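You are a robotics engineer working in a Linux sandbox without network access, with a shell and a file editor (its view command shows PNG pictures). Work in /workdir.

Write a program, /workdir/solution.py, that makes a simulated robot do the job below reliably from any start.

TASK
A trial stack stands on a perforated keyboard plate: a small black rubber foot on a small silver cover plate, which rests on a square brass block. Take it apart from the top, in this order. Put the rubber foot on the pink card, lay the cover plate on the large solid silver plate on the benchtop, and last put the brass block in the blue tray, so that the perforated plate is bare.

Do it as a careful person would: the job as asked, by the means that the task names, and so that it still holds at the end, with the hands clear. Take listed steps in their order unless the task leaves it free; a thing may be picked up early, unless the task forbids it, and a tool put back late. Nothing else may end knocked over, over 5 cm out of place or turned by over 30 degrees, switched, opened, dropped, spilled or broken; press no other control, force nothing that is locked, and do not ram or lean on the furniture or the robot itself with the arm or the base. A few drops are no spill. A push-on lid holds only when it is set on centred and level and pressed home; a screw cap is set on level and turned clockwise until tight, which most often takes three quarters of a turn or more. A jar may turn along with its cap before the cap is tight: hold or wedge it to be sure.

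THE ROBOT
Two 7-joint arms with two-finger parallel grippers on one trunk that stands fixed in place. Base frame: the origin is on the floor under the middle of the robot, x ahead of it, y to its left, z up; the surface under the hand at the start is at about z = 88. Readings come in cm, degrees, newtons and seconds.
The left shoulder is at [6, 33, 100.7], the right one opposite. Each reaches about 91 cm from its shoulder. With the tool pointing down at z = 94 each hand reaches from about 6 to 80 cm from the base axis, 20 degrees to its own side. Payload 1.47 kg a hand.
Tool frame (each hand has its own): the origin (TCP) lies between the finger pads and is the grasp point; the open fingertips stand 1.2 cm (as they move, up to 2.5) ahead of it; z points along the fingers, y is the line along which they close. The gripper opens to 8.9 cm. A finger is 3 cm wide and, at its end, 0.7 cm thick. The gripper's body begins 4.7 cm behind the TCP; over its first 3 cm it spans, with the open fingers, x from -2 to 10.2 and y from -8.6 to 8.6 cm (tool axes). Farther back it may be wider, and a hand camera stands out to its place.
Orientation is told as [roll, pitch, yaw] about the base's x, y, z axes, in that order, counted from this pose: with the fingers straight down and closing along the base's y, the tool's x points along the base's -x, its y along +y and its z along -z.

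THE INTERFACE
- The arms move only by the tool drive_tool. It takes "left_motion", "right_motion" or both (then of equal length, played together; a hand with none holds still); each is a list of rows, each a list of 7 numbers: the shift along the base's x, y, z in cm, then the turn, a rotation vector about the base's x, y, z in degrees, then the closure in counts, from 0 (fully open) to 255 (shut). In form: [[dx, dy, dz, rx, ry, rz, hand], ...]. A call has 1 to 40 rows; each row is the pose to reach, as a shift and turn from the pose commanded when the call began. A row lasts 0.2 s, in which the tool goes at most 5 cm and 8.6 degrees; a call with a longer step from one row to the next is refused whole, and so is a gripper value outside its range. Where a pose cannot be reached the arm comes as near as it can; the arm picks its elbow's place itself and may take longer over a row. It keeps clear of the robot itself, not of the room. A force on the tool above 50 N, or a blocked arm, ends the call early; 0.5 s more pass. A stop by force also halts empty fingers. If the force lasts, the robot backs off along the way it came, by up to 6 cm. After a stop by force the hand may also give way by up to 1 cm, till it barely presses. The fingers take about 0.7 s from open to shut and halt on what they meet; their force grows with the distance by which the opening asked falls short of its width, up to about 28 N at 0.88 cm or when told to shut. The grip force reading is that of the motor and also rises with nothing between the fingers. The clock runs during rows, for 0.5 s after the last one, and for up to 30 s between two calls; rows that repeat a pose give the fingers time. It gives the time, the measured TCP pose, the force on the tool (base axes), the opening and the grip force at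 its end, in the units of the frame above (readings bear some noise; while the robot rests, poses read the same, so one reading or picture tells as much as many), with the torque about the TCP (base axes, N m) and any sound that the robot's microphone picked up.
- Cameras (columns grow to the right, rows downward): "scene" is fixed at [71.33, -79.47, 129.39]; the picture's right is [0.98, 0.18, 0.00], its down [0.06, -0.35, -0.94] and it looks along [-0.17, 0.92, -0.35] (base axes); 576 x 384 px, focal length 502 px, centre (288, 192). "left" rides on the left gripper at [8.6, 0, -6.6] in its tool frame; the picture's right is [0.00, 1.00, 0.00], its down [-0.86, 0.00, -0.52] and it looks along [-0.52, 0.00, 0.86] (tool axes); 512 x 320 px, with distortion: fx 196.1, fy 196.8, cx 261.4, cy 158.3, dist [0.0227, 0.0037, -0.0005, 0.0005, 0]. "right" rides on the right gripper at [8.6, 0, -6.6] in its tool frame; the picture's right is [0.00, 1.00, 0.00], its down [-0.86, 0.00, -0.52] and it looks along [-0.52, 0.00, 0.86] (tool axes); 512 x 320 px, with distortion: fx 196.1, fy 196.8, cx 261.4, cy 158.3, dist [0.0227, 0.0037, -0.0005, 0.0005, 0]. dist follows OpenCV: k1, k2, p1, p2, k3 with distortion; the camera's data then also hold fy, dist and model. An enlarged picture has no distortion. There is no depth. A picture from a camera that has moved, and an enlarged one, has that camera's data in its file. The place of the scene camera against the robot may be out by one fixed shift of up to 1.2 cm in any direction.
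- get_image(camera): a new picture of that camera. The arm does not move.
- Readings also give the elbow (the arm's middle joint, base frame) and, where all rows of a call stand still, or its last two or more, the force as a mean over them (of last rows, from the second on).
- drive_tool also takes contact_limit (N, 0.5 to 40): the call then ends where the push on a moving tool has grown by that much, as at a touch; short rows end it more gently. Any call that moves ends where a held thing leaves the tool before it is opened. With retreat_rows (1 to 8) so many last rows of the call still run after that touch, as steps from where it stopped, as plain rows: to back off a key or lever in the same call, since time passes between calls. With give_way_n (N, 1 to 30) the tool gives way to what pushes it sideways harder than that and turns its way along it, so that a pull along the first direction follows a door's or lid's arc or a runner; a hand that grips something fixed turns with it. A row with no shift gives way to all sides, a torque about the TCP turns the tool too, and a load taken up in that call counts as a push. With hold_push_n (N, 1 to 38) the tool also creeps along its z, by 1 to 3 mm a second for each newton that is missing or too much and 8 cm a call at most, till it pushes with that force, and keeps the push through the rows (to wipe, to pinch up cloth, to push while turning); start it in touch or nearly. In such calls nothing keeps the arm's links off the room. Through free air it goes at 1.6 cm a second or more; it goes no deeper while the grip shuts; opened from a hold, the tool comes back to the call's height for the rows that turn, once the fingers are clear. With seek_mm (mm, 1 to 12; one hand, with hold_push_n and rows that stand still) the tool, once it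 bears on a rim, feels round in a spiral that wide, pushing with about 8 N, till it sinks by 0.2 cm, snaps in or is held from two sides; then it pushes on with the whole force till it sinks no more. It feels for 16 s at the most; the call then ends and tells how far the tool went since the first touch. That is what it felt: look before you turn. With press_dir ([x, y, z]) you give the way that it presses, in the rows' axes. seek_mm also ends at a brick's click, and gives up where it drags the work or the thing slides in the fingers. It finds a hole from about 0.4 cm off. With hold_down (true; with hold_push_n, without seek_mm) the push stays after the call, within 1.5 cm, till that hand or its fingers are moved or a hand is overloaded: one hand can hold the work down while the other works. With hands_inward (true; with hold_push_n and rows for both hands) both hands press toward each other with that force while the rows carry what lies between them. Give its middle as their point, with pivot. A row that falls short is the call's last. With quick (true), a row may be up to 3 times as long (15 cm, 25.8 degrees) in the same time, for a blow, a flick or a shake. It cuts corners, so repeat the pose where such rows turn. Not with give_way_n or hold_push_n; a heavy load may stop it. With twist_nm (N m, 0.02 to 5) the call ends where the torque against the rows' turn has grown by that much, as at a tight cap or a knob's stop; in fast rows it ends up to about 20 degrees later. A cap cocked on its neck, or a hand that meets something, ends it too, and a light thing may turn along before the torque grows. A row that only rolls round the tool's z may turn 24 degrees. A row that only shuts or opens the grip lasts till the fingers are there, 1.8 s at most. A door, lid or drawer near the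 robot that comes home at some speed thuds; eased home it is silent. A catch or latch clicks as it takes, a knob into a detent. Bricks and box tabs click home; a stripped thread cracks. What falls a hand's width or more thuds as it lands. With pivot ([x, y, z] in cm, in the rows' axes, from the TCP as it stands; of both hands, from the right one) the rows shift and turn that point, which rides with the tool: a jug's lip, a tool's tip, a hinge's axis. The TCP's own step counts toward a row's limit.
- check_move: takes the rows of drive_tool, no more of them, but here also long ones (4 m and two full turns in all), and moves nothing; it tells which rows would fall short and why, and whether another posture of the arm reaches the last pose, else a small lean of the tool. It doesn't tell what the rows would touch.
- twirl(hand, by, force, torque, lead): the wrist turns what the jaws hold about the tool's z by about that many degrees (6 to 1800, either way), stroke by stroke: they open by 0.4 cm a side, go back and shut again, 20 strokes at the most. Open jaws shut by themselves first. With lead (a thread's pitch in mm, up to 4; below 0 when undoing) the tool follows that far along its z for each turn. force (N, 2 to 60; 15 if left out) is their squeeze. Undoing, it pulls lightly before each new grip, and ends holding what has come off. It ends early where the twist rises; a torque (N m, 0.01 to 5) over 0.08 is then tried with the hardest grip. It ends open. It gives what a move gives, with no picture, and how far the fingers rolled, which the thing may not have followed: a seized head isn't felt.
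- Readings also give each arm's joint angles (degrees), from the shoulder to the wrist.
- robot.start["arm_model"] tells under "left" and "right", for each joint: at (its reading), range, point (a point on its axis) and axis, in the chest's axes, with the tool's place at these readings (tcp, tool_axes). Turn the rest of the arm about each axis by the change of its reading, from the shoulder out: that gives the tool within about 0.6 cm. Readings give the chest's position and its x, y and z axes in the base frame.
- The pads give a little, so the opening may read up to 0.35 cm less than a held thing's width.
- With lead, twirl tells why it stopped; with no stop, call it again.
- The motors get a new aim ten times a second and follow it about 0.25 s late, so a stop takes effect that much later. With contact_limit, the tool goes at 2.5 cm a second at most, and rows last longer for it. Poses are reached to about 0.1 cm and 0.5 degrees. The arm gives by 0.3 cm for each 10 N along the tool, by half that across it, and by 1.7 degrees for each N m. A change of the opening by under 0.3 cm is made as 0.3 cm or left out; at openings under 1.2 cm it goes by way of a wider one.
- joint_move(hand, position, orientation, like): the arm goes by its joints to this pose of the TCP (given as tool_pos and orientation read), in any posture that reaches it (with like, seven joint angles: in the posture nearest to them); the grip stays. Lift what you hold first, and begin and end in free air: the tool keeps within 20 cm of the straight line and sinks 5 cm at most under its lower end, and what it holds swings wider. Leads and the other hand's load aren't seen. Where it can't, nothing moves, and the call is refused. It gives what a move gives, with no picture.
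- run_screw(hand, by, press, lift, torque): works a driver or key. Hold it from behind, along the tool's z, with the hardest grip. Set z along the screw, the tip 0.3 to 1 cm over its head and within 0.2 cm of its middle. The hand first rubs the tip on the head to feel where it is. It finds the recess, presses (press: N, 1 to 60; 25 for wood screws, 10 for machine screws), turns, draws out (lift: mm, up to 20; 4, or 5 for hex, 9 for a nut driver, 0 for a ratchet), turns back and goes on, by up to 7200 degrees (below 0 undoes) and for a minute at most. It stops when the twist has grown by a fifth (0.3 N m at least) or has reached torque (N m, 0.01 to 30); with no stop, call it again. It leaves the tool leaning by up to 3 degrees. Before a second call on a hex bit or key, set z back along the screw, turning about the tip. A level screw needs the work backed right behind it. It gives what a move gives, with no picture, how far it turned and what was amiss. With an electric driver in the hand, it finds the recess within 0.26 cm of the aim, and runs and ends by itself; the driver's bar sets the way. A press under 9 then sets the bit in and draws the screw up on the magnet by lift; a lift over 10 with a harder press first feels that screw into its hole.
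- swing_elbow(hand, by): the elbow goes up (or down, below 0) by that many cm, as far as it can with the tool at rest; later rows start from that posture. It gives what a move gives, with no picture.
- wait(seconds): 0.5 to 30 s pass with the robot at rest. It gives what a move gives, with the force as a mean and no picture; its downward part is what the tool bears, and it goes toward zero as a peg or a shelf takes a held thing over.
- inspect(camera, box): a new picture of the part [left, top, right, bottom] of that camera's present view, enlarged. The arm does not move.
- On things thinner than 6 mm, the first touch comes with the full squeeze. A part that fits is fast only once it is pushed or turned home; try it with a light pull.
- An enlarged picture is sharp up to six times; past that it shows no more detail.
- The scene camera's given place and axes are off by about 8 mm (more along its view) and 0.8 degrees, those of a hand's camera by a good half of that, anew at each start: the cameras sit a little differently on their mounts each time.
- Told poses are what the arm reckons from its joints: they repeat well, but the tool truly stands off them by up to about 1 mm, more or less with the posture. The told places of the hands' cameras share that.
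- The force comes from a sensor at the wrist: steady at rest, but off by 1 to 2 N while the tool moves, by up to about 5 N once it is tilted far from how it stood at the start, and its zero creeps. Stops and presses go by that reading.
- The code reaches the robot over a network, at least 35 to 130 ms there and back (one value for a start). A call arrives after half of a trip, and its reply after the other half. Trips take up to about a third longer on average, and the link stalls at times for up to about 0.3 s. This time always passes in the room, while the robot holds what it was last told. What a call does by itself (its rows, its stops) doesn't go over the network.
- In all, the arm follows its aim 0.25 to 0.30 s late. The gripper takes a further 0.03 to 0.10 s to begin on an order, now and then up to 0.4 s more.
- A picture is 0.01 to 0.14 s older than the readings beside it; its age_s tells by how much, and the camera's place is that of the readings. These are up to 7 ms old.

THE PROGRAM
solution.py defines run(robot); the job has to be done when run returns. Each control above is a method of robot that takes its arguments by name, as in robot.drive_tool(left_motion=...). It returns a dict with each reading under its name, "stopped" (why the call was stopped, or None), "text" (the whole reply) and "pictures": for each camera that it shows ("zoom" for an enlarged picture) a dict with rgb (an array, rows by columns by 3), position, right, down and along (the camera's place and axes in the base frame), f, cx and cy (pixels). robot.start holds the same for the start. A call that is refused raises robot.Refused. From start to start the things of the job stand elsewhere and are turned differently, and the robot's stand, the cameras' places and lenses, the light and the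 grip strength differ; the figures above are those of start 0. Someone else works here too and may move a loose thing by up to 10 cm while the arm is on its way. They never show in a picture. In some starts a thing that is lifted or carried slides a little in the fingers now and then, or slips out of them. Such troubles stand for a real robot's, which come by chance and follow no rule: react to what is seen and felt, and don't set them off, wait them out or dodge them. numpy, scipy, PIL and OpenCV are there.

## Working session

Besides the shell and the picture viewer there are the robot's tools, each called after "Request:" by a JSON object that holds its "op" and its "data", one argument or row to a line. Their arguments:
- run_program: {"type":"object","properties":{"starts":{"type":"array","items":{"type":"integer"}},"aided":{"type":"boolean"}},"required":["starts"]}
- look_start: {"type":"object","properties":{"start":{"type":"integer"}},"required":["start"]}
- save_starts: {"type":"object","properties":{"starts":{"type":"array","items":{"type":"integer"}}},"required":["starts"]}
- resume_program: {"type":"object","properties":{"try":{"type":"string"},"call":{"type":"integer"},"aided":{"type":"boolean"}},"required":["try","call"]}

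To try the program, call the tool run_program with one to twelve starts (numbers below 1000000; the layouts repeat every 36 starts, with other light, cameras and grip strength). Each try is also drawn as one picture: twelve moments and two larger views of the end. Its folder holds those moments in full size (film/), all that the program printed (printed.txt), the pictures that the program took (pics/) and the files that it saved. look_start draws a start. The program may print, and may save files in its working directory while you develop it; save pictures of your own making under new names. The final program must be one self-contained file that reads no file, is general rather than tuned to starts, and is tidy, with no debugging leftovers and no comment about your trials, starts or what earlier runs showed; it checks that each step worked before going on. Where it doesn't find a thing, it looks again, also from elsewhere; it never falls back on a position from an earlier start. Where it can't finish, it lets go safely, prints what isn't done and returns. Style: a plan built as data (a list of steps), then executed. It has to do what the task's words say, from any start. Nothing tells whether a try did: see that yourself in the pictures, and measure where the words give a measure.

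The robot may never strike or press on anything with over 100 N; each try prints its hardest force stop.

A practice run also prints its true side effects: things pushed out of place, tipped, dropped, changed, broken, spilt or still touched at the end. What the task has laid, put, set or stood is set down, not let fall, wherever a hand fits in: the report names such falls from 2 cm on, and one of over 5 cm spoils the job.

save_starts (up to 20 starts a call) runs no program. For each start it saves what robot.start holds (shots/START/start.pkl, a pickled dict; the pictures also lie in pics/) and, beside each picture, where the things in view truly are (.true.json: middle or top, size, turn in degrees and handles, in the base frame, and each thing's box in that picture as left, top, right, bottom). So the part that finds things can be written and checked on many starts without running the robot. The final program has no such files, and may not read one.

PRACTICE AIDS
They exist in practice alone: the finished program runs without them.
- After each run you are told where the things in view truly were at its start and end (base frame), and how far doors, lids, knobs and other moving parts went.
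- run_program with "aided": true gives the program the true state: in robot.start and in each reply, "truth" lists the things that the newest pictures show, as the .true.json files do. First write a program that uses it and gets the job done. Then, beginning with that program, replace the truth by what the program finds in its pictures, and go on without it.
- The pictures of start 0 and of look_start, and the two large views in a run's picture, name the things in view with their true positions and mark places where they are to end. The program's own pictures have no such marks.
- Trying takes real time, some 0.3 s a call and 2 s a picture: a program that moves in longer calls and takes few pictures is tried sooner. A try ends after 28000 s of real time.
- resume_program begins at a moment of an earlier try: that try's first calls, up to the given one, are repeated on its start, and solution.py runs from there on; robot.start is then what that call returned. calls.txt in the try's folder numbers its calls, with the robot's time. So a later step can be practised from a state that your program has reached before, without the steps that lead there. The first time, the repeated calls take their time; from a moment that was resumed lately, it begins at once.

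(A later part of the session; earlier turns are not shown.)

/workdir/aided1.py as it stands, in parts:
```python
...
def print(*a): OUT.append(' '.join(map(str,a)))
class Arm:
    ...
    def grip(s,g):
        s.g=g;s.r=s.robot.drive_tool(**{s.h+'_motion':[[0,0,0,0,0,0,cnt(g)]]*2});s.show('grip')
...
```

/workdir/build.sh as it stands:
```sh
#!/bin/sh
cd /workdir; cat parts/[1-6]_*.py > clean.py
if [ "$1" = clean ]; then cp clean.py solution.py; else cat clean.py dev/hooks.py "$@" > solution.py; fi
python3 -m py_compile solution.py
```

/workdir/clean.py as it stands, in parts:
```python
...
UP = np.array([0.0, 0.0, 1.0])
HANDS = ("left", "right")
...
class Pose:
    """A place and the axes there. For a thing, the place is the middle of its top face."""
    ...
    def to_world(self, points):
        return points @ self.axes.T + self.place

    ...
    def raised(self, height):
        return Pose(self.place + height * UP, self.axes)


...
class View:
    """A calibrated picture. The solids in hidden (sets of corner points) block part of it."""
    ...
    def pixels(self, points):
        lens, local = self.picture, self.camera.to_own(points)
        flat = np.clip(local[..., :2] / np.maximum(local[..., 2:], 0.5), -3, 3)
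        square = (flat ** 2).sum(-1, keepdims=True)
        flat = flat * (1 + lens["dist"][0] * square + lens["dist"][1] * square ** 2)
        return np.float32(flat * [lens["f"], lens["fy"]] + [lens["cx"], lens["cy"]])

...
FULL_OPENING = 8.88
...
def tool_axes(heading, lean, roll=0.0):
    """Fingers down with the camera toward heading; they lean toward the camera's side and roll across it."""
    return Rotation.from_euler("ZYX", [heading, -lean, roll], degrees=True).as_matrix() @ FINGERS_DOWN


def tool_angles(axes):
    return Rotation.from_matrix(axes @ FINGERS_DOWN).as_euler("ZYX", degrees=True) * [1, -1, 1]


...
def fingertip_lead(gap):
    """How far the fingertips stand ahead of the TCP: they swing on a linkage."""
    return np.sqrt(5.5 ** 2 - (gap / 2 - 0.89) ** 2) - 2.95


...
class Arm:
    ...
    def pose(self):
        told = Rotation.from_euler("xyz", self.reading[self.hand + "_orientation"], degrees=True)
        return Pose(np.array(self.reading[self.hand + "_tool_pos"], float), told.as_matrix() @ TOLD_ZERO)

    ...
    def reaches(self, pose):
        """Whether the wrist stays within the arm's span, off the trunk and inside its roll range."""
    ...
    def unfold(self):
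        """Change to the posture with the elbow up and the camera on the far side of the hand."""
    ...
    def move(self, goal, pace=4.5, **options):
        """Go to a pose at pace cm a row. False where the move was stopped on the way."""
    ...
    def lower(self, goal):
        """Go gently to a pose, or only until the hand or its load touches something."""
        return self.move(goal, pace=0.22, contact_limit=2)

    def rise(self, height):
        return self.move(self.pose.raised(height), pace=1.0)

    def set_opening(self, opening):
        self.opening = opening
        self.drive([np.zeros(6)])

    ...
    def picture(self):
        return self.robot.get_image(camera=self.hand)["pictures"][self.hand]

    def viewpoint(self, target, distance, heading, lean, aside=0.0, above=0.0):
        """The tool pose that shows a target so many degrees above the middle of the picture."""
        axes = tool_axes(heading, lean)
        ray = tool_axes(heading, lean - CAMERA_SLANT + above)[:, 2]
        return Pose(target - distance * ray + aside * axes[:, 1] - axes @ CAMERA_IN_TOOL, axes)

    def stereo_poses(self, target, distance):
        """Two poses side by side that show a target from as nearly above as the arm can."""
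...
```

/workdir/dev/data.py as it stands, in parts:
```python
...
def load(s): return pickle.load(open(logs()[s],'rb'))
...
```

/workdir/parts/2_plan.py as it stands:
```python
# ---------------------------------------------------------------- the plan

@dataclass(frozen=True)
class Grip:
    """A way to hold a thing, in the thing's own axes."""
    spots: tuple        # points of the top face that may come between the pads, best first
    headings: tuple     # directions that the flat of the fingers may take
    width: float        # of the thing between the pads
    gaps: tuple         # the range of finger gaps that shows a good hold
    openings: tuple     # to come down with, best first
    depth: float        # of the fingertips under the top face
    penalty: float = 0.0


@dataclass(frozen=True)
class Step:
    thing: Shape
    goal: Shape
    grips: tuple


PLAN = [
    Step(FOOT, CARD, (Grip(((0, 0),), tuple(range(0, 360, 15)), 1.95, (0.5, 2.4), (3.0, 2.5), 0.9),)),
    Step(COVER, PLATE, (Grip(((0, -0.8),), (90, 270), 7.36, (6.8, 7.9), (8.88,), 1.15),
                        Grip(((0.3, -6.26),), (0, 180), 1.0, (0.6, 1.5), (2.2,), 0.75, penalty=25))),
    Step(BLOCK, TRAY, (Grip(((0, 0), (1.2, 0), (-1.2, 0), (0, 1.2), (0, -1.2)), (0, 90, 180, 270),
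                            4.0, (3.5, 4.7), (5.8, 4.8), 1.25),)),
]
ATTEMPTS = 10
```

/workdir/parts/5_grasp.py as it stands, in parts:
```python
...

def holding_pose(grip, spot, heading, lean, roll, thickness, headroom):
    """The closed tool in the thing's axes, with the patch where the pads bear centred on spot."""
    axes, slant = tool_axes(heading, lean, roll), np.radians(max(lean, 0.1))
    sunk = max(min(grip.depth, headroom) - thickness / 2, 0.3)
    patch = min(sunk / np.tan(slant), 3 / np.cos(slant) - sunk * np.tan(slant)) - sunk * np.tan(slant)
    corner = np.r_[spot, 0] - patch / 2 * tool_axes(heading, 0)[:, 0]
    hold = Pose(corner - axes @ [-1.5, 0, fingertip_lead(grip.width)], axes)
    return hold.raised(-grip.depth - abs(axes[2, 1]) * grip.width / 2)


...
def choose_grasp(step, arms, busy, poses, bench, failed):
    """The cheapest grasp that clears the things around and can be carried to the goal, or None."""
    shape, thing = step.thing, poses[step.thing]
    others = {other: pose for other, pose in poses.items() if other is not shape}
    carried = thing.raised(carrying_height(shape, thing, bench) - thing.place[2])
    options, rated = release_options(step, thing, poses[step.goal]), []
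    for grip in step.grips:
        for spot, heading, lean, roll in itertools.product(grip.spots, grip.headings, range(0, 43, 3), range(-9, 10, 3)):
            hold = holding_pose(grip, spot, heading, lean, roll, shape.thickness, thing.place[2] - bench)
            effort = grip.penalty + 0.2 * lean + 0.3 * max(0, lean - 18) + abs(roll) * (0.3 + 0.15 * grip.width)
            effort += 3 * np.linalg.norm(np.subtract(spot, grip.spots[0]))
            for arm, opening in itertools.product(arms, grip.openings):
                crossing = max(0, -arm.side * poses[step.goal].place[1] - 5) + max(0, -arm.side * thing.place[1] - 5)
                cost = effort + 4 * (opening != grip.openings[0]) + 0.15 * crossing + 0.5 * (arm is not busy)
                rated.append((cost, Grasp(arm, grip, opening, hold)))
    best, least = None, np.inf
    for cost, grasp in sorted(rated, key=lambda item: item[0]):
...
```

```bash
cd /workdir && cat > dev/tr.py <<'E'
import sys,pickle,time;sys.path.insert(0,'/workdir')
from clean import *
class R: start=pickle.load(open('/workdir/shots/3/start.pkl','rb'))
arms=[Arm(R,h) for h in HANDS]
for x,y in ((71.5,-.6),(71.5,4.4),(76.5,14.4),(71.5,9.4),(76.5,9.4),(76.5,4.4)):
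    print(x,y)
    for a,h in ((0,-90),(0,-75),(0,-60),(0,0),(1,0),(1,75),(1,90)):
        out=[]
        for roll in (0,3,6,9):
            r=roll*(1 if h>0 else -1); ok=None
            for sg in (1,-1):
              for l in range(0,60):
                ax=tool_axes(h,l,sg*r); p=Pose(np.array([x,y,90.])-ax@[-1,0,2.55],ax)
                if arms[a].reaches(p) and arms[a].reaches(p.raised(4)): ok=min(ok or (99,0),(l,sg*r)); break
            out.append(ok)
        print('  ',HANDS[a],h,out)
E
python3 dev/tr.py
```

```text
71.5 -0.6
   left -90 [(29, 0), (22, 3), (16, 6), (10, 9)]
   left -75 [(20, 0), (16, 3), (13, 6), (10, 9)]
   left -60 [(16, 0), (14, 3), (12, 6), (10, 9)]
   left 0 [(15, 0), (14, -3), (12, -6), (11, -9)]
   right 0 [(14, 0), (12, 3), (11, 6), (10, 9)]
   right 75 [(18, 0), (15, -3), (11, -6), (8, -9)]
   right 90 [(27, 0), (20, -3), (14, -6), (7, -9)]
71.5 4.4
   left -90 [(21, 0), (14, 3), (7, 6), (0, 9)]
   left -75 [(14, 0), (10, 3), (6, 6), (3, 9)]
   left -60 [(11, 0), (9, 3), (7, 6), (5, 9)]
   left 0 [(10, 0), (9, -3), (8, -6), (6, -9)]
   right 0 [(20, 0), (18, 3), (16, 6), (15, 9)]
   right 75 [(24, 0), (21, -3), (18, -6), (15, -9)]
   right 90 [(35, 0), (29, -3), (23, -6), (17, -9)]
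76.5 14.4
   left -90 [(58, 0), (34, 3), (20, 6), (7, 9)]
   left -75 [(23, 0), (18, 3), (12, 6), (7, 9)]
   left -60 [(17, 0), (14, 3), (11, 6), (8, 9)]
   left 0 [(13, 0), (12, -3), (11, -6), (11, -9)]
   right 0 [(49, 0), (46, 3), (44, 6), (41, 9)]
   right 75 [(57, 0), (52, -3), (48, -6), (45, -9)]
   right 90 [None, None, None, None]
71.5 9.4
   left -90 [(13, 0), (5, 3), (0, 6), (0, 9)]
   left -75 [(9, 0), (4, 3), (0, 6), (0, 9)]
   left -60 [(7, 0), (5, 3), (2, 6), (0, 9)]
   left 0 [(6, 0), (5, -3), (4, -6), (3, -9)]
   right 0 [(27, 0), (25, 3), (23, 6), (21, 9)]
   right 75 [(31, 0), (28, -3), (25, -6), (22, -9)]
   right 90 [(44, 0), (38, -3), (32, -6), (27, -9)]
76.5 9.4
   left -90 [(56, 0), (38, 3), (26, 6), (16, 9)]
   left -75 [(27, 0), (22, 3), (17, 6), (12, 9)]
   left -60 [(20, 0), (17, 3), (14, 6), (12, 9)]
   left 0 [(16, 0), (15, -3), (14, -6), (13, -9)]
   right 0 [(38, 0), (36, 3), (34, 6), (32, 9)]
   right 75 [(48, 0), (43, -3), (39, -6), (36, -9)]
   right 90 [None, None, None, (50, -9)]
76.5 4.4
   left -90 [None, (44, 3), (33, 6), (24, 9)]
   left -75 [(31, 0), (26, 3), (22, 6), (18, 9)]
   left -60 [(24, 0), (21, 3), (19, 6), (16, 9)]
   left 0 [(20, 0), (19, -3), (18, -6), (17, -9)]
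   right 0 [(30, 0), (28, 3), (27, 6), (25, 9)]
   right 75 [(40, 0), (36, -3), (32, -6), (29, -9)]
   right 90 [None, (59, -3), (48, -6), (40, -9)]
```

```bash
cd /workdir && cat > dev/x_foot.py <<'E'

def run(robot):
    np.set_printoptions(suppress=True, precision=2)
    rng = np.random.default_rng(int(robot.start['pictures']['scene']['rgb'].sum()))
    arms = [Arm(robot, h) for h in HANDS]
    for a in arms: a.unfold()
    a = arms[0]
    def truth(name):
        for _ in range(2):
            T = [t for t in (a.reading.get('truth') or []) if t['name'] == name and 'centre' in t]
            if T: return T[0]
            a.reading = {**a.reading, 'truth': robot.get_image(camera='scene').get('truth')}
        return None
    def grab(c, h, l, r, d, z):
        ax = tool_axes(h, l, r)
        corner = np.r_[c[:2], z] - d * tool_axes(h, 0)[:, 0]
        tool = Pose(corner - ax @ [-1.5, 0, fingertip_lead(1.95)], ax).raised(-abs(ax[2, 1]) * 0.0)
        a.opening = 3.0
        a.move(tool.raised(5)); a.move(tool.raised(1.5)); a.lower(tool.raised(-0.25))
        z0 = a.pose.place[2]; a.set_opening(0)
        return tool, z0, a.pose.place[2] - z0, a.gap
    t0 = np.array(truth('rubber foot')['centre'])
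    V = VARIANTS
    out = []
    for i in rng.permutation(len(V)):
        h, l, r, d = V[i]
        t = truth('rubber foot'); c = np.array(t['centre'])
        if t['tilt'] > 40: break
        if np.linalg.norm(c - t0) > 0.16 or t['tilt'] < 10:
            tool, z0, up, gap = grab(c, -90 , 0, 0, 0, c[2] - 0.45)
            hold = a.pose.place - c
            a.move(a.pose.raised(1.2 + t0[2] - c[2]), 0.7)
            a.move(Pose(t0 + hold + 1.2 * UP, a.pose.axes), 1); a.lower(a.pose.raised(-1.3)); a.set_opening(3.2); a.rise(3)
            t = truth('rubber foot'); c = np.array(t['centre'])
        if np.linalg.norm(c - t0) > 0.35: out.append(f'bad {c} {t["tilt"]}'); continue
        err = np.r_[rng.normal(0, 0.1, 2), 0]
        tool, z0, up, gap = grab(c + err, h, l, r, d, 89.8)
        p = a.pose
        ok = gap > 0.5 and a.move(p.raised(1.0), 0.7) and a.move(Pose(p.place + [-1, 0, 1], p.axes), 2) and a.move(p.raised(1), 2)
        t2 = truth('rubber foot')
        out.append(f"{V[i]} tilt0 {t['tilt']} err {err[:2]} z {z0 - tool.place[2]:.2f} up {up:.2f} gap {gap} -> {a.gap} tilt {t2['tilt']} {'OK' if ok and a.gap > .5 else 'LOST'}")
        a.lower(p); a.set_opening(3.2); a.rise(3)
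    open('log.txt', 'w').write('\n'.join(out) + '\n')
VARIANTS = [(-60, 18, 0, .7), (-60, 18, 0, .35), (-90, 30, 0, .3), (-90, 22, 3, .45), (-90, 16, 6, .7), (-90, 10, 9, 1.0), (-75, 21, 0, .45),
            (-75, 16, 3, .6), (-45, 12, 0, 1.1), (-45, 12, 0, .45), (0, 14, 0, .4), (90, 27, 0, .35), (90, 14, -6, .5), (-90, 21, 0, .5), (-75, 12, 6, .8)]
E
cat clean.py dev/x_foot.py > solution.py
```

```text
(no output)
```

Request:
{"op": "run_program", "data": {
  "starts": [3,10,11],
  "aided": true
}}

```text
start 3: the program ran to its end; ended at 406 s after 240 calls; force stops 0; side effects: none; picture: runs/011_start3/film.png
truly, at the start (base frame, cm): rubber foot middle [61.5, 9.4, 90.4], turned -90.0 degrees; index card middle [43.5, 13.0, 88.0], turned -90.0 degrees; arrow key cover plate middle [61.5, 9.3, 89.9], turned -90.0 degrees; short base plate middle [70.7, -8.6, 88.1], turned -91.0 degrees; brass case foot middle [61.5, 9.2, 89.0], turned -90.0 degrees; finished parts tray top [34.6, -27.4, 88.3], turned 23.0 degrees; finished parts tray middle [34.6, -27.4, 89.0], turned 23.0 degrees; red test key middle [55.0, -33.6, 91.5], slid to -0.0 (shut 0.0, open 0.4); yellow test key middle [55.0, -36.0, 91.5], slid to -0.0 (shut 0.0, open 0.4); green test key middle [55.0, -38.4, 91.5], slid to -0.0 (shut 0.0, open 0.4); blue test key middle [55.0, -40.8, 91.5], slid to -0.0 (shut 0.0, open 0.4); key tester middle [58.0, -38.0, 89.4], turned -90.0 degrees; key tester switch middle [59.8, -42.4, 90.8], turned to 9.0 degrees (shut 9.0, open -9.0); number-pad switch plate middle [70.0, 9.4, 88.1], turned -89.0 degrees; divider strip middle [65.0, 24.3, 88.1], turned -91.0 degrees; red-stem key switch middle [54.7, -51.5, 89.2], turned -66.0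 degrees
truly, at the end (base frame, cm): rubber foot middle [61.6, 9.5, 90.1], turned -82.0 degrees; index card middle [43.5, 13.0, 88.0], turned -90.0 degrees; arrow key cover plate middle [62.1, 7.7, 89.4], turned -95.0 degrees; short base plate middle [70.7, -8.6, 88.1], turned -91.0 degrees; brass case foot middle [62.9, 9.8, 89.0], turned -90.0 degrees; finished parts tray top [34.6, -27.4, 88.3], turned 23.0 degrees; number-pad switch plate middle [70.0, 9.4, 88.1], turned -89.0 degrees; divider strip middle [65.0, 24.3, 88.1], turned -91.0 degrees; blue test key middle [55.0, -40.8, 91.5], slid to -0.0 (shut 0.0, open 0.4); green test key middle [55.0, -38.4, 91.5], slid to -0.0 (shut 0.0, open 0.4); yellow test key middle [55.0, -36.0, 91.5], slid to -0.0 (shut 0.0, open 0.4); arrow-side switch plate middle [92.1, 10.0, 88.1], turned -92.0 degrees; finished parts tray middle [34.6, -27.4, 89.0], turned 23.0 degrees; red-stem key switch middle [54.7, -51.5, 89.2], turned -66.0 degrees; red test key middle [55.0, -33.6, 91.5], slid to -0.0 (shut 0.0, open 0.4); brown-stem key switch middle [54.7, -54.8, 89.2], turned -96.0 degrees
truly, parts that move: red test key slides from 0 (shut) to 4 (open) mm: -0 at the start, -0 to -0 on the way, -0 at the end; yellow test key slides from 0 (shut) to 4 (open) mm: -0 at the start, -0 to -0 on the way, -0 at the end; green test key slides from 0 (shut) to 4 (open) mm: -0 at the start, -0 to -0 on the way, -0 at the end; blue test key slides from 0 (shut) to 4 (open) mm: -0 at the start, -0 to -0 on the way, -0 at the end; key tester switch turns from 9 (shut) to -9 (open) degrees: 9 at the start, 9 to 9 on the way, 9 at the end

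start 10: the program ran to its end; ended at 380 s after 239 calls; force stops 0; side effects: none; picture: runs/011_start10/film.png
truly, at the start (base frame, cm): rubber foot middle [61.5, 9.4, 90.4], turned -90.0 degrees; index card middle [43.5, 13.0, 88.0], turned -90.0 degrees; arrow key cover plate middle [61.5, 9.3, 89.9], turned -90.0 degrees; short base plate middle [70.7, -8.6, 88.1], turned -91.0 degrees; brass case foot middle [61.5, 9.2, 89.0], turned -90.0 degrees; finished parts tray top [40.2, -4.8, 88.3], turned 104.0 degrees; finished parts tray middle [40.2, -4.8, 89.0], turned 104.0 degrees; red test key middle [55.0, -33.6, 91.5], slid to -0.0 (shut 0.0, open 0.4); yellow test key middle [55.0, -36.0, 91.5], slid to -0.0 (shut 0.0, open 0.4); green test key middle [55.0, -38.4, 91.5], slid to -0.0 (shut 0.0, open 0.4); divider strip middle [65.0, 24.3, 88.1], turned -91.0 degrees; blue test key middle [55.0, -40.8, 91.5], slid to -0.0 (shut 0.0, open 0.4); key tester middle [58.0, -38.0, 89.4], turned -90.0 degrees; number-pad switch plate middle [70.0, 9.4, 88.1], turned -89.0 degrees; five-light frame plate middle [66.4, 44.0, 88.2], turned -91.0 degrees
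truly, at the end (base frame, cm): rubber foot middle [61.5, 9.5, 90.5], turned -47.0 degrees; index card middle [43.5, 13.0, 88.0], turned -90.0 degrees; arrow key cover plate middle [66.1, 11.0, 89.4], turned -91.0 degrees; short base plate middle [70.7, -8.6, 88.1], turned -91.0 degrees; brass case foot middle [62.4, 9.9, 89.0], turned -98.0 degrees; finished parts tray top [40.2, -4.8, 88.3], turned 104.0 degrees; number-pad switch plate middle [70.0, 9.4, 88.1], turned -89.0 degrees; divider strip middle [65.0, 24.3, 88.1], turned -91.0 degrees; finished parts tray middle [40.2, -4.8, 89.0], turned 104.0 degrees; blue test key middle [55.0, -40.8, 91.5], slid to -0.0 (shut 0.0, open 0.4); green test key middle [55.0, -38.4, 91.5], slid to -0.0 (shut 0.0, open 0.4); yellow test key middle [55.0, -36.0, 91.5], slid to -0.0 (shut 0.0, open 0.4); red-stem key switch middle [54.7, -51.5, 89.2], turned -66.0 degrees; red test key middle [55.0, -33.6, 91.5], slid to -0.0 (shut 0.0, open 0.4); arrow-side switch plate middle [92.1, 10.0, 88.1], turned -92.0 degrees; switch tray middle [56.5, -55.0, 88.9], turned -88.0 degrees
truly, parts that move: red test key slides from 0 (shut) to 4 (open) mm: -0 at the start, -0 to -0 on the way, -0 at the end; yellow test key slides from 0 (shut) to 4 (open) mm: -0 at the start, -0 to -0 on the way, -0 at the end; green test key slides from 0 (shut) to 4 (open) mm: -0 at the start, -0 to -0 on the way, -0 at the end; blue test key slides from 0 (shut) to 4 (open) mm: -0 at the start, -0 to -0 on the way, -0 at the end; key tester switch turns from 9 (shut) to -9 (open) degrees: 9 at the start, 9 to 9 on the way, 9 at the end

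start 11: the program ran to its end; ended at 251 s after 149 calls; force stops 0; side effects: spare foot tipped; picture: runs/011_start11/film.png
truly, at the start (base frame, cm): rubber foot middle [61.5, 9.4, 90.4], turned -90.0 degrees; index card middle [43.5, 13.0, 88.0], turned -90.0 degrees; arrow key cover plate middle [61.5, 9.3, 89.9], turned -90.0 degrees; short base plate middle [70.7, -8.6, 88.1], turned -91.0 degrees; brass case foot middle [61.5, 9.2, 89.0], turned -90.0 degrees; finished parts tray top [31.1, -3.2, 88.3], turned -5.0 degrees; finished parts tray middle [31.1, -3.2, 89.0], turned -5.0 degrees; red test key middle [55.0, -33.6, 91.5], slid to -0.0 (shut 0.0, open 0.4); yellow test key middle [55.0, -36.0, 91.5], slid to -0.0 (shut 0.0, open 0.4); green test key middle [55.0, -38.4, 91.5], slid to -0.0 (shut 0.0, open 0.4); blue test key middle [55.0, -40.8, 91.5], slid to -0.0 (shut 0.0, open 0.4); key tester middle [58.0, -38.0, 89.4], turned -90.0 degrees; key tester switch middle [59.8, -42.4, 90.8], turned to 9.0 degrees (shut 9.0, open -9.0)
truly, at the end (base frame, cm): rubber foot middle [62.5, 9.8, 90.5], turned -60.0 degrees; index card middle [43.5, 13.0, 88.0], turned -90.0 degrees; arrow key cover plate middle [66.4, 9.6, 89.2], turned -89.0 degrees; short base plate middle [70.7, -8.6, 88.1], turned -91.0 degrees; brass case foot middle [61.6, 9.2, 89.0], turned -90.0 degrees; finished parts tray top [31.1, -3.2, 88.3], turned -5.0 degrees; number-pad switch plate middle [70.0, 9.4, 88.1], turned -89.0 degrees; divider strip middle [65.0, 24.3, 88.1], turned -91.0 degrees; blue test key middle [55.0, -40.8, 91.5], slid to -0.0 (shut 0.0, open 0.4); green test key middle [55.0, -38.4, 91.5], slid to -0.0 (shut 0.0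, open 0.4); yellow test key middle [55.0, -36.0, 91.5], slid to -0.0 (shut 0.0, open 0.4); arrow-side switch plate middle [92.1, 10.0, 88.1], turned -92.0 degrees; finished parts tray middle [31.1, -3.2, 89.0], turned -5.0 degrees; red test key middle [55.0, -33.6, 91.5], slid to -0.0 (shut 0.0, open 0.4); key tester switch middle [59.8, -42.4, 90.8], turned to 9.0 degrees (shut 9.0, open -9.0); key tester middle [58.0, -38.0, 89.4], turned -90.0 degrees
truly, parts that move: red test key slides from 0 (shut) to 4 (open) mm: -0 at the start, -0 to -0 on the way, -0 at the end; yellow test key slides from 0 (shut) to 4 (open) mm: -0 at the start, -0 to -0 on the way, -0 at the end; green test key slides from 0 (shut) to 4 (open) mm: -0 at the start, -0 to -0 on the way, -0 at the end; blue test key slides from 0 (shut) to 4 (open) mm: -0 at the start, -0 to -0 on the way, -0 at the end; key tester switch turns from 9 (shut) to -9 (open) degrees: 9 at the start, 9 to 9 on the way, 9 at the end
```

```bash
cd /workdir && cat runs/011_start*/log.txt | sort
```

```text
(-45, 12, 0, 0.45) tilt0 0 err [0.01 0.06] z -0.18 up 0.02 gap 1.81 -> 1.81 tilt 0 OK
(-45, 12, 0, 0.45) tilt0 18 err [-0.11 -0.04] z 0.16 up 0.04 gap 1.8 -> 1.8 tilt 32 OK
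(-45, 12, 0, 1.1) tilt0 0 err [-0.04 -0.04] z -0.18 up 0.03 gap 1.76 -> 1.76 tilt 2 OK
(-45, 12, 0, 1.1) tilt0 12 err [ 0.2  -0.03] z 0.14 up 0.08 gap 1.75 -> 1.68 tilt 18 OK
(-45, 12, 0, 1.1) tilt0 13 err [-0.12  0.27] z 0.10 up 0.09 gap 1.64 -> 0.0 tilt 0 LOST
(-60, 18, 0, 0.35) tilt0 10 err [0.09 0.18] z -0.12 up 0.03 gap 1.81 -> 1.81 tilt 10 OK
(-60, 18, 0, 0.35) tilt0 16 err [-0.1  -0.09] z 0.14 up 0.03 gap 1.85 -> 1.85 tilt 19 OK
(-60, 18, 0, 0.7) tilt0 0 err [0.07 0.  ] z 0.14 up 0.03 gap 1.79 -> 1.79 tilt 0 OK
(-60, 18, 0, 0.7) tilt0 14 err [-0.06  0.06] z 0.11 up 0.01 gap 1.8 -> 1.8 tilt 14 OK
(-60, 18, 0, 0.7) tilt0 15 err [-0.07  0.04] z 0.09 up 0.19 gap 0.0 -> 0.0 tilt 13 LOST
(-75, 12, 6, 0.8) tilt0 0 err [-0.18  0.03] z -0.24 up 0.04 gap 1.83 -> 1.83 tilt 2 OK
(-75, 12, 6, 0.8) tilt0 18 err [ 0.05 -0.09] z 0.28 up 0.11 gap 1.68 -> 1.6 tilt 20 OK
(-75, 16, 3, 0.6) tilt0 0 err [-0.02 -0.02] z -0.27 up 0.05 gap 1.81 -> 1.81 tilt 2 OK
(-75, 16, 3, 0.6) tilt0 13 err [-0.14 -0.06] z 0.11 up 0.03 gap 1.89 -> 1.89 tilt 16 OK
(-75, 21, 0, 0.45) tilt0 0 err [ 0.05 -0.02] z 0.13 up 0.05 gap 1.79 -> 1.79 tilt 0 OK
(-90, 10, 9, 1.0) tilt0 0 err [ 0.01 -0.15] z 0.39 up 0.07 gap 1.64 -> 0.0 tilt 0 LOST
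(-90, 10, 9, 1.0) tilt0 10 err [0.11 0.01] z -0.06 up 0.06 gap 1.81 -> 1.81 tilt 17 OK
(-90, 10, 9, 1.0) tilt0 16 err [0. 0.] z 0.26 up 0.05 gap 1.75 -> 1.73 tilt 17 OK
(-90, 16, 6, 0.7) tilt0 16 err [-0.1   0.04] z -0.29 up 0.02 gap 2.24 -> 1.72 tilt 34 LOST
(-90, 16, 6, 0.7) tilt0 16 err [-0.11  0.02] z 0.04 up 0.01 gap 1.8 -> 1.8 tilt 14 OK
(-90, 21, 0, 0.5) tilt0 15 err [-0.15  0.09] z -0.16 up 0.03 gap 1.81 -> 1.81 tilt 15 OK
(-90, 21, 0, 0.5) tilt0 15 err [0.19 0.01] z 0.11 up 0.03 gap 1.79 -> 1.79 tilt 13 OK
(-90, 22, 3, 0.45) tilt0 0 err [-0.03 -0.04] z 0.25 up 0.02 gap 1.79 -> 1.76 tilt 0 OK
(-90, 22, 3, 0.45) tilt0 16 err [0.   0.15] z -0.08 up 0.01 gap 1.81 -> 1.81 tilt 15 OK
(-90, 30, 0, 0.3) tilt0 10 err [0.03 0.21] z -0.17 up 0.02 gap 1.81 -> 1.81 tilt 12 OK
(-90, 30, 0, 0.3) tilt0 12 err [-0.08 -0.02] z -0.15 up 0.03 gap 1.8 -> 1.8 tilt 12 OK
(-90, 30, 0, 0.3) tilt0 14 err [0.2  0.15] z -0.14 up 0.02 gap 1.79 -> 1.79 tilt 14 OK
(0, 14, 0, 0.4) tilt0 0 err [-0.01  0.04] z 0.15 up 0.03 gap 1.79 -> 1.79 tilt 1 OK
(0, 14, 0, 0.4) tilt0 15 err [ 0.03 -0.05] z 0.11 up 0.04 gap 1.88 -> 1.88 tilt 18 OK
(0, 14, 0, 0.4) tilt0 16 err [0.03 0.13] z 0.17 up 0.04 gap 1.87 -> 1.87 tilt 17 OK
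(90, 14, -6, 0.5) tilt0 0 err [-0.06  0.08] z -0.05 up 0.17 gap 1.79 -> 1.79 tilt 2 OK
(90, 14, -6, 0.5) tilt0 13 err [-0.06  0.01] z 0.04 up 0.00 gap 1.85 -> 1.85 tilt 12 OK
(90, 14, -6, 0.5) tilt0 16 err [ 0.06 -0.02] z 0.31 up 0.02 gap 1.76 -> 1.72 tilt 14 OK
(90, 27, 0, 0.35) tilt0 0 err [ 0.12 -0.07] z -0.21 up 0.04 gap 1.76 -> 1.76 tilt 1 OK
(90, 27, 0, 0.35) tilt0 14 err [-0.05  0.21] z -0.14 up 0.02 gap 1.85 -> 1.85 tilt 15 OK
(90, 27, 0, 0.35) tilt0 14 err [-0.06 -0.05] z 0.18 up 0.03 gap 1.76 -> 1.76 tilt 12 OK
bad [60.9  9.4 90.4] 0
bad [61.   9.4 90.4] 0
bad [61.   9.4 90.4] 8
bad [62.5  9.8 90.5] 141
```

```bash
cd /workdir && python3 - <<'E'
def sub(f,a,b):
    s=open(f).read(); assert s.count(a)==1,(f,a,s.count(a)); open(f,'w').write(s.replace(a,b))
sub('parts/2_plan.py','''    depth: float        # of the fingertips under the top face
''','''    level: float        # at which the pads bear, under the top face
    depth: float        # of the fingertips under the top face
''')
sub('parts/2_plan.py','(3.0, 2.5), 0.9)','(3.0, 2.5), 0.65, 0.9)')
sub('parts/2_plan.py','(8.88,), 1.15)','(8.88,), 0.15, 1.15)')
sub('parts/2_plan.py','(2.2,), 0.75, penalty','(2.2,), 0.15, 0.75, penalty')
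sub('parts/2_plan.py','(5.8, 4.8), 1.25)','(5.8, 4.8), 0.85, 1.55)')
sub('parts/5_grasp.py','lean, roll, thickness, headroom):','lean, roll, headroom):')
sub('parts/5_grasp.py','max(min(grip.depth, headroom) - thickness / 2, 0.3)','max(min(grip.depth, headroom) - grip.level, 0.25)')
sub('parts/5_grasp.py','- patch / 2 * tool_axes','- max(patch / 2, 0.3) * tool_axes')
sub('parts/5_grasp.py','roll, shape.thickness, thing.place[2] - bench)','roll, thing.place[2] - bench)')
E
./build.sh; cat > dev/x_flip.py <<'E'

import pickle
def run(robot):
    np.set_printoptions(suppress=True, precision=2)
    arms = [Arm(robot, h) for h in HANDS]
    for a in arms: a.unfold()
    out, shots = [], []
    def truth(name):
        for cam in ('scene', 'left', 'right'):
            T = [t for t in robot.get_image(camera=cam)['truth'] if t['name'] == name and 'centre' in t]
            if T: return T[0]
    a = arms[0]
    c = np.array(truth('rubber foot')['centre']); card = np.array(truth('index card')['centre'])
    ax = tool_axes(-90, 12); tool = Pose(np.r_[c[:2], 89.85] - .5 * tool_axes(-90, 0)[:, 0] - ax @ [-1.5, 0, 2.55], ax)
    a.opening = 3; a.move(tool.raised(5)); a.move(tool.raised(1.5)); a.lower(tool); a.set_opening(0); a.rise(1.5)
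    a.move(Pose(a.pose.place + (card - c) * [1, 1, 0], ax), 2); a.lower(a.pose.raised(-4)); a.set_opening(3.2); a.rise(4)
    def snap(tag):
        t = truth('rubber foot'); c = np.array(t['centre']); a.opening = FULL_OPENING
        out.append(f"{tag} {t['centre']} tilt {t['tilt']} yaw {t['yaw']}")
        for p in a.stereo_poses(c, 19.5):
            a.move(p); shots.append((tag, 'stereo', t, a.picture(), None))
        for h in (-50, 0, 40):
            a.move(a.viewpoint(c, 15, h, -10, above=-9)); pic = a.picture()
            u = View(pic, np.zeros(6), 0, []).pixels(c)
            z = robot.inspect(camera=a.hand, box=[int(u[0]) - 42, int(u[1]) - 27, int(u[0]) + 43, int(u[1]) + 26])['pictures']['zoom']
            shots.append((tag, 'oblique', t, pic, z))
        a.rise(4)
        return t
    def stroke(point, heading, l0, l1, spot=(-1.0, 0, 2.0)):
        def tool(lean):
            axes = tool_axes(heading, lean); pose = Pose(point - axes @ spot, axes)
            low = min(pose.to_world(np.array([x, 0, 2.55]))[2] for x in (-1.5, 1.5))
            return pose.raised(max(0, 87.9 - low))
        out.append(f'reach {a.reaches(tool(l0))} {a.reaches(tool(l1))}')
        a.opening = 3.0
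        a.move(tool(l0).raised(5)); a.move(tool(l0).raised(1.5)); a.lower(tool(l0)); a.set_opening(0)
        out.append(f'  gap {a.gap} z {a.pose.place[2] - tool(l0).place[2]:.2f} {tool_angles(a.pose.axes)} elbow {a.reading["left_elbow"]} F {a.reading["left_force"]}')
        a.rise(1.5); a.move(tool(l1).raised(1.5)); a.lower(tool(l1))
        out.append(f'  gap {a.gap} z {a.pose.place[2] - tool(l1).place[2]:.2f} {tool_angles(a.pose.axes)} held tilt {truth("rubber foot")["tilt"]}')
        a.set_opening(3.2); a.rise(4)
    H = -50; f = tool_axes(H, 0)[:, 0]
    try:
        t = snap('upright')
        stroke(np.r_[t['centre'][:2], 88.25], H, 60, -20, (-1.25, 0, 2.3)); t = snap('side1')
        if 60 < t['tilt'] < 120:
            stroke(np.r_[t['centre'][:2], 88.95] - .3 * f, H, 60, 0); t = snap('inverted')
            stroke(np.r_[t['centre'][:2], 88.7], H, 58, -20); t = snap('side2')
            stroke(np.r_[t['centre'][:2], 88.95] + .3 * f, H, 58, -5); t = snap('upright2')
    finally:
        open('log.txt', 'w').write('\n'.join(out) + '\n'); pickle.dump(shots, open('shots.pkl', 'wb'))
E
cat clean.py dev/x_flip.py > solution.py
```

```text
(no output)
```

Request:
{"op": "run_program", "data": {
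  "starts": [0,6],
  "aided": true
}}

```text
start 0: the program ran to its end; ended at 79 s after 53 calls; force stops 0; side effects: spare foot tipped; picture: runs/012_start0/film.png
truly, at the start (base frame, cm): rubber foot middle [71.5, 9.4, 90.4], turned -90.0 degrees; index card middle [53.5, 13.0, 88.0], turned -90.0 degrees; arrow key cover plate middle [71.5, 9.3, 89.9], turned -90.0 degrees; short base plate middle [80.7, -8.6, 88.1], turned -91.0 degrees; brass case foot middle [71.5, 9.2, 89.0], turned -90.0 degrees; finished parts tray top [47.7, -11.4, 88.3], turned -143.0 degrees; finished parts tray middle [47.7, -11.4, 89.0], turned -143.0 degrees; red test key middle [65.0, -33.6, 91.5], slid to -0.0 (shut 0.0, open 0.4); yellow test key middle [65.0, -36.0, 91.5], slid to -0.0 (shut 0.0, open 0.4); divider strip middle [75.0, 24.3, 88.1], turned -91.0 degrees; key tester middle [68.0, -38.0, 89.4], turned -90.0 degrees; number-pad switch plate middle [80.0, 9.4, 88.1], turned -89.0 degrees
truly, at the end (base frame, cm): rubber foot middle [54.6, 11.7, 88.4], turned 165.0 degrees; index card middle [53.6, 13.0, 88.0], turned -90.0 degrees; arrow key cover plate middle [71.6, 9.3, 89.8], turned -90.0 degrees; short base plate middle [80.7, -8.6, 88.1], turned -91.0 degrees; brass case foot middle [71.5, 9.2, 89.0], turned -90.0 degrees; finished parts tray top [47.7, -11.4, 88.3], turned -143.0 degrees; number-pad switch plate middle [80.0, 9.4, 88.1], turned -89.0 degrees; finished parts tray middle [47.7, -11.4, 89.0], turned -143.0 degrees; divider strip middle [75.0, 24.3, 88.1], turned -91.0 degrees; five-light frame plate middle [76.4, 44.0, 88.2], turned -91.0 degrees; yellow test key middle [65.0, -36.0, 91.5], slid to -0.0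 (shut 0.0, open 0.4); red test key middle [65.0, -33.6, 91.5], slid to -0.0 (shut 0.0, open 0.4); key tester middle [68.0, -38.0, 89.4], turned -90.0 degrees
truly, parts that move: red test key slides from 0 (shut) to 4 (open) mm: -0 at the start, -0 to -0 on the way, -0 at the end; yellow test key slides from 0 (shut) to 4 (open) mm: -0 at the start, -0 to -0 on the way, -0 at the end

start 6: the program ran to its end; ended at 78 s after 53 calls; force stops 0; side effects: spare foot tipped; picture: runs/012_start6/film.png
truly, at the start (base frame, cm): rubber foot middle [71.5, 14.4, 90.4], turned -90.0 degrees; index card middle [53.5, 18.0, 88.0], turned -90.0 degrees; arrow key cover plate middle [71.5, 14.3, 89.9], turned -90.0 degrees; short base plate middle [80.7, -3.5, 88.1], turned -91.0 degrees; brass case foot middle [71.5, 14.3, 89.0], turned -90.0 degrees; finished parts tray top [45.3, -17.0, 88.3], turned 81.0 degrees; finished parts tray middle [45.3, -17.0, 89.0], turned 81.0 degrees; aluminium offcut middle [60.2, 71.5, 88.1], turned -26.0 degrees; red test key middle [65.0, -28.6, 91.5], slid to -0.0 (shut 0.0, open 0.4); yellow test key middle [65.0, -31.0, 91.5], slid to -0.0 (shut 0.0, open 0.4); green test key middle [65.0, -33.4, 91.5], slid to -0.0 (shut 0.0, open 0.4)
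truly, at the end (base frame, cm): rubber foot middle [54.4, 16.7, 88.4], turned 169.0 degrees; index card middle [53.7, 18.1, 88.0], turned -90.0 degrees; arrow key cover plate middle [71.6, 14.3, 89.8], turned -90.0 degrees; short base plate middle [80.7, -3.5, 88.1], turned -91.0 degrees; brass case foot middle [71.5, 14.3, 89.0], turned -90.0 degrees; finished parts tray top [45.3, -17.0, 88.3], turned 81.0 degrees; number-pad switch plate middle [80.0, 14.4, 88.1], turned -89.0 degrees; divider strip middle [75.0, 29.3, 88.1], turned -91.0 degrees; finished parts tray middle [45.3, -17.0, 89.0], turned 81.0 degrees; five-light frame plate middle [76.4, 49.1, 88.2], turned -91.0 degrees; switch tray middle [66.5, -50.0, 88.9], turned -88.0 degrees; red test key middle [65.0, -28.6, 91.5], slid to -0.0 (shut 0.0, open 0.4); key tester switch middle [69.8, -37.4, 90.8], turned to 9.0 degrees (shut 9.0, open -9.0); keycap display block middle [63.0, -66.0, 89.3], turned -90.0 degrees; key tester middle [68.0, -33.0, 89.4], turned -90.0 degrees
truly, parts that move: red test key slides from 0 (shut) to 4 (open) mm: -0 at the start, -0 to -0 on the way, -0 at the end; yellow test key slides from 0 (shut) to 4 (open) mm: -0 at the start, -0 to -0 on the way, -0 at the end; green test key slides from 0 (shut) to 4 (open) mm: -0 at the start, -0 to -0 on the way, -0 at the end; key tester switch turns from 9 (shut) to -9 (open) degrees: 9 at the start, 9 to 9 on the way, 9 at the end
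```

```bash
cd /workdir && cat runs/012_start*/log.txt
```

```text
upright [53.6, 12.9, 88.4] tilt 0 yaw -91.0
reach True True
  gap 1.8 z 0.12 [-50.3  60.    0.3] elbow [10.88, 32.39, 130.09] F [-0.1, 0.2, 1.5]
  gap 1.8 z 0.11 [-50.1 -20.    0.1] held tilt 80
side1 [54.6, 11.7, 88.4] tilt 180 yaw 165.0
upright [53.5, 17.8, 88.4] tilt 0 yaw -90.0
reach True True
  gap 1.79 z 0.07 [-50.2  60.5   0.2] elbow [10.19, 34.61, 130.1] F [-0.5, -2.1, 2.4]
  gap 1.79 z 0.08 [-50.1 -20.1   0. ] held tilt 81
side1 [54.4, 16.7, 88.4] tilt 180 yaw 169.0
```

```bash
cd /workdir && python3 - <<'E'
s=open('dev/x_flip.py').read()
a=s.index("        if 60 < t['tilt']"); b=s.index("    finally")
s=s[:a]+'''        for n in range(5):
            H = (-50, -20, -80, -50, -35)[n] if not 60 < t['tilt'] < 120 else H; f = tool_axes(H, 0)[:, 0]
            if t['tilt'] > 150: stroke(np.r_[t['centre'][:2], 88.7], H, 58, -20)
            elif t['tilt'] > 60: stroke(np.r_[t['centre'][:2], 88.95] + .3 * f, H, 58, -5)
            else: stroke(np.r_[t['centre'][:2], 88.25], H, 60, -20, (-1.25, 0, 2.3))
            t = snap(f'n{n} H{H}')
'''+s[b:]
open('dev/x_flip.py','w').write(s)
E
cat clean.py dev/x_flip.py > solution.py
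```

```text
(no output)
```

Request:
{"op": "run_program", "data": {
  "starts": [0,5,2],
  "aided": true
}}

```text
start 0: the program ran to its end; ended at 256 s after 178 calls; force stops 0; side effects: spare foot tipped; picture: runs/013_start0/film.png
truly, at the start (base frame, cm): rubber foot middle [71.5, 9.4, 90.4], turned -90.0 degrees; index card middle [53.5, 13.0, 88.0], turned -90.0 degrees; arrow key cover plate middle [71.5, 9.3, 89.9], turned -90.0 degrees; short base plate middle [80.7, -8.6, 88.1], turned -91.0 degrees; brass case foot middle [71.5, 9.2, 89.0], turned -90.0 degrees; finished parts tray top [47.7, -11.4, 88.3], turned -143.0 degrees; finished parts tray middle [47.7, -11.4, 89.0], turned -143.0 degrees; red test key middle [65.0, -33.6, 91.5], slid to -0.0 (shut 0.0, open 0.4); yellow test key middle [65.0, -36.0, 91.5], slid to -0.0 (shut 0.0, open 0.4); divider strip middle [75.0, 24.3, 88.1], turned -91.0 degrees; key tester middle [68.0, -38.0, 89.4], turned -90.0 degrees; number-pad switch plate middle [80.0, 9.4, 88.1], turned -89.0 degrees
truly, at the end (base frame, cm): rubber foot middle [50.6, 15.9, 88.4], turned -172.0 degrees; index card middle [53.7, 13.2, 88.0], turned -90.0 degrees; arrow key cover plate middle [71.6, 9.3, 89.8], turned -90.0 degrees; short base plate middle [80.7, -8.6, 88.1], turned -91.0 degrees; brass case foot middle [71.5, 9.2, 89.0], turned -90.0 degrees; finished parts tray top [47.7, -11.4, 88.3], turned -143.0 degrees; divider strip middle [75.0, 24.3, 88.1], turned -91.0 degrees; number-pad switch plate middle [80.0, 9.4, 88.1], turned -89.0 degrees; finished parts tray middle [47.7, -11.4, 89.0], turned -143.0 degrees; five-light frame plate middle [76.4, 44.0, 88.2], turned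 -91.0 degrees; yellow test key middle [65.0, -36.0, 91.5], slid to -0.0 (shut 0.0, open 0.4); red test key middle [65.0, -33.6, 91.5], slid to -0.0 (shut 0.0, open 0.4); key tester middle [68.0, -38.0, 89.4], turned -90.0 degrees
truly, parts that move: red test key slides from 0 (shut) to 4 (open) mm: -0 at the start, -0 to -0 on the way, -0 at the end; yellow test key slides from 0 (shut) to 4 (open) mm: -0 at the start, -0 to -0 on the way, -0 at the end

start 5: the program ran to its end; ended at 186 s after 178 calls; force stops 0; side effects: none; picture: runs/013_start5/film.png
truly, at the start (base frame, cm): rubber foot middle [71.5, -0.6, 90.4], turned -90.0 degrees; index card middle [53.5, 3.0, 88.0], turned -90.0 degrees; arrow key cover plate middle [71.5, -0.7, 89.9], turned -90.0 degrees; short base plate middle [80.7, -18.6, 88.1], turned -91.0 degrees; brass case foot middle [71.5, -0.8, 89.0], turned -90.0 degrees; finished parts tray top [51.0, -36.6, 88.3], turned -14.0 degrees; finished parts tray middle [51.0, -36.6, 89.0], turned -14.0 degrees
truly, at the end (base frame, cm): rubber foot middle [63.4, -3.6, 88.4], turned 99.0 degrees; index card middle [53.5, 3.0, 88.0], turned -90.0 degrees; arrow key cover plate middle [70.5, 1.6, 89.8], turned -68.0 degrees; short base plate middle [80.7, -18.6, 88.1], turned -91.0 degrees; brass case foot middle [71.3, -0.6, 89.0], turned -88.0 degrees; finished parts tray top [51.0, -36.6, 88.3], turned -14.0 degrees; number-pad switch plate middle [80.0, -0.6, 88.1], turned -89.0 degrees; divider strip middle [75.0, 14.3, 88.1], turned -91.0 degrees; finished parts tray middle [51.0, -36.6, 89.0], turned -14.0 degrees; yellow test key middle [65.0, -46.0, 91.5], slid to -0.0 (shut 0.0, open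 0.4); red test key middle [65.0, -43.6, 91.5], slid to -0.0 (shut 0.0, open 0.4); green test key middle [65.0, -48.4, 91.5], slid to -0.0 (shut 0.0, open 0.4); blue test key middle [65.0, -50.8, 91.5], slid to -0.0 (shut 0.0, open 0.4); five-light frame plate middle [76.4, 34.0, 88.2], turned -91.0 degrees; arrow-side switch plate middle [102.1, 0.0, 88.1], turned -92.0 degrees; key tester middle [68.0, -48.0, 89.4], turned -90.0 degrees
truly, parts that move: yellow test key slides from 0 (shut) to 4 (open) mm: -0 at the start, -0 to -0 on the way, -0 at the end; green test key slides from 0 (shut) to 4 (open) mm: -0 at the start, -0 to -0 on the way, -0 at the end; red test key slides from 0 (shut) to 4 (open) mm: -0 at the start, -0 to -0 on the way, -0 at the end; blue test key slides from 0 (shut) to 4 (open) mm: -0 at the start, -0 to -0 on the way, -0 at the end; key tester switch turns from 9 (shut) to -9 (open) degrees: 9 at the start, 9 to 9 on the way, 9 at the end

start 2: the program ran to its end; ended at 188 s after 178 calls; force stops 0; side effects: spare foot tipped; picture: runs/013_start2/film.png
truly, at the start (base frame, cm): rubber foot middle [76.5, 14.4, 90.4], turned -90.0 degrees; index card middle [58.5, 18.0, 88.0], turned -90.0 degrees; arrow key cover plate middle [76.5, 14.3, 89.9], turned -90.0 degrees; short base plate middle [85.7, -3.6, 88.1], turned -91.0 degrees; brass case foot middle [76.5, 14.2, 89.0], turned -90.0 degrees; finished parts tray top [49.8, -3.5, 88.3], turned -18.0 degrees; finished parts tray middle [49.8, -3.5, 89.0], turned -18.0 degrees; red test key middle [70.0, -28.6, 91.5], slid to -0.0 (shut 0.0, open 0.4)
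truly, at the end (base frame, cm): rubber foot middle [75.2, 11.4, 88.7], turned 91.0 degrees; index card middle [58.5, 18.0, 88.0], turned -90.0 degrees; arrow key cover plate middle [76.8, 14.6, 89.8], turned -94.0 degrees; short base plate middle [79.2, -6.2, 88.1], turned -89.0 degrees; brass case foot middle [76.4, 14.5, 89.0], turned -91.0 degrees; finished parts tray top [49.8, -3.5, 88.3], turned -18.0 degrees; number-pad switch plate middle [85.0, 14.4, 88.1], turned -89.0 degrees; divider strip middle [80.0, 29.3, 88.1], turned -91.0 degrees; finished parts tray middle [49.8, -3.5, 89.0], turned -18.0 degrees; arrow-side switch plate middle [107.1, 15.0, 88.1], turned -92.0 degrees; five-light frame plate middle [81.4, 49.0, 88.2], turned -91.0 degrees; red test key middle [70.0, -28.6, 91.5], slid to -0.0 (shut 0.0, open 0.4)
truly, parts that move: red test key slides from 0 (shut) to 4 (open) mm: -0 at the start, -0 to -0 on the way, -0 at the end; blue test key slides from 0 (shut) to 4 (open) mm: -0 at the start, -0 to -0 on the way, -0 at the end; green test key slides from 0 (shut) to 4 (open) mm: -0 at the start, -0 to -0 on the way, -0 at the end; yellow test key slides from 0 (shut) to 4 (open) mm: -0 at the start, -0 to -0 on the way, -0 at the end
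```

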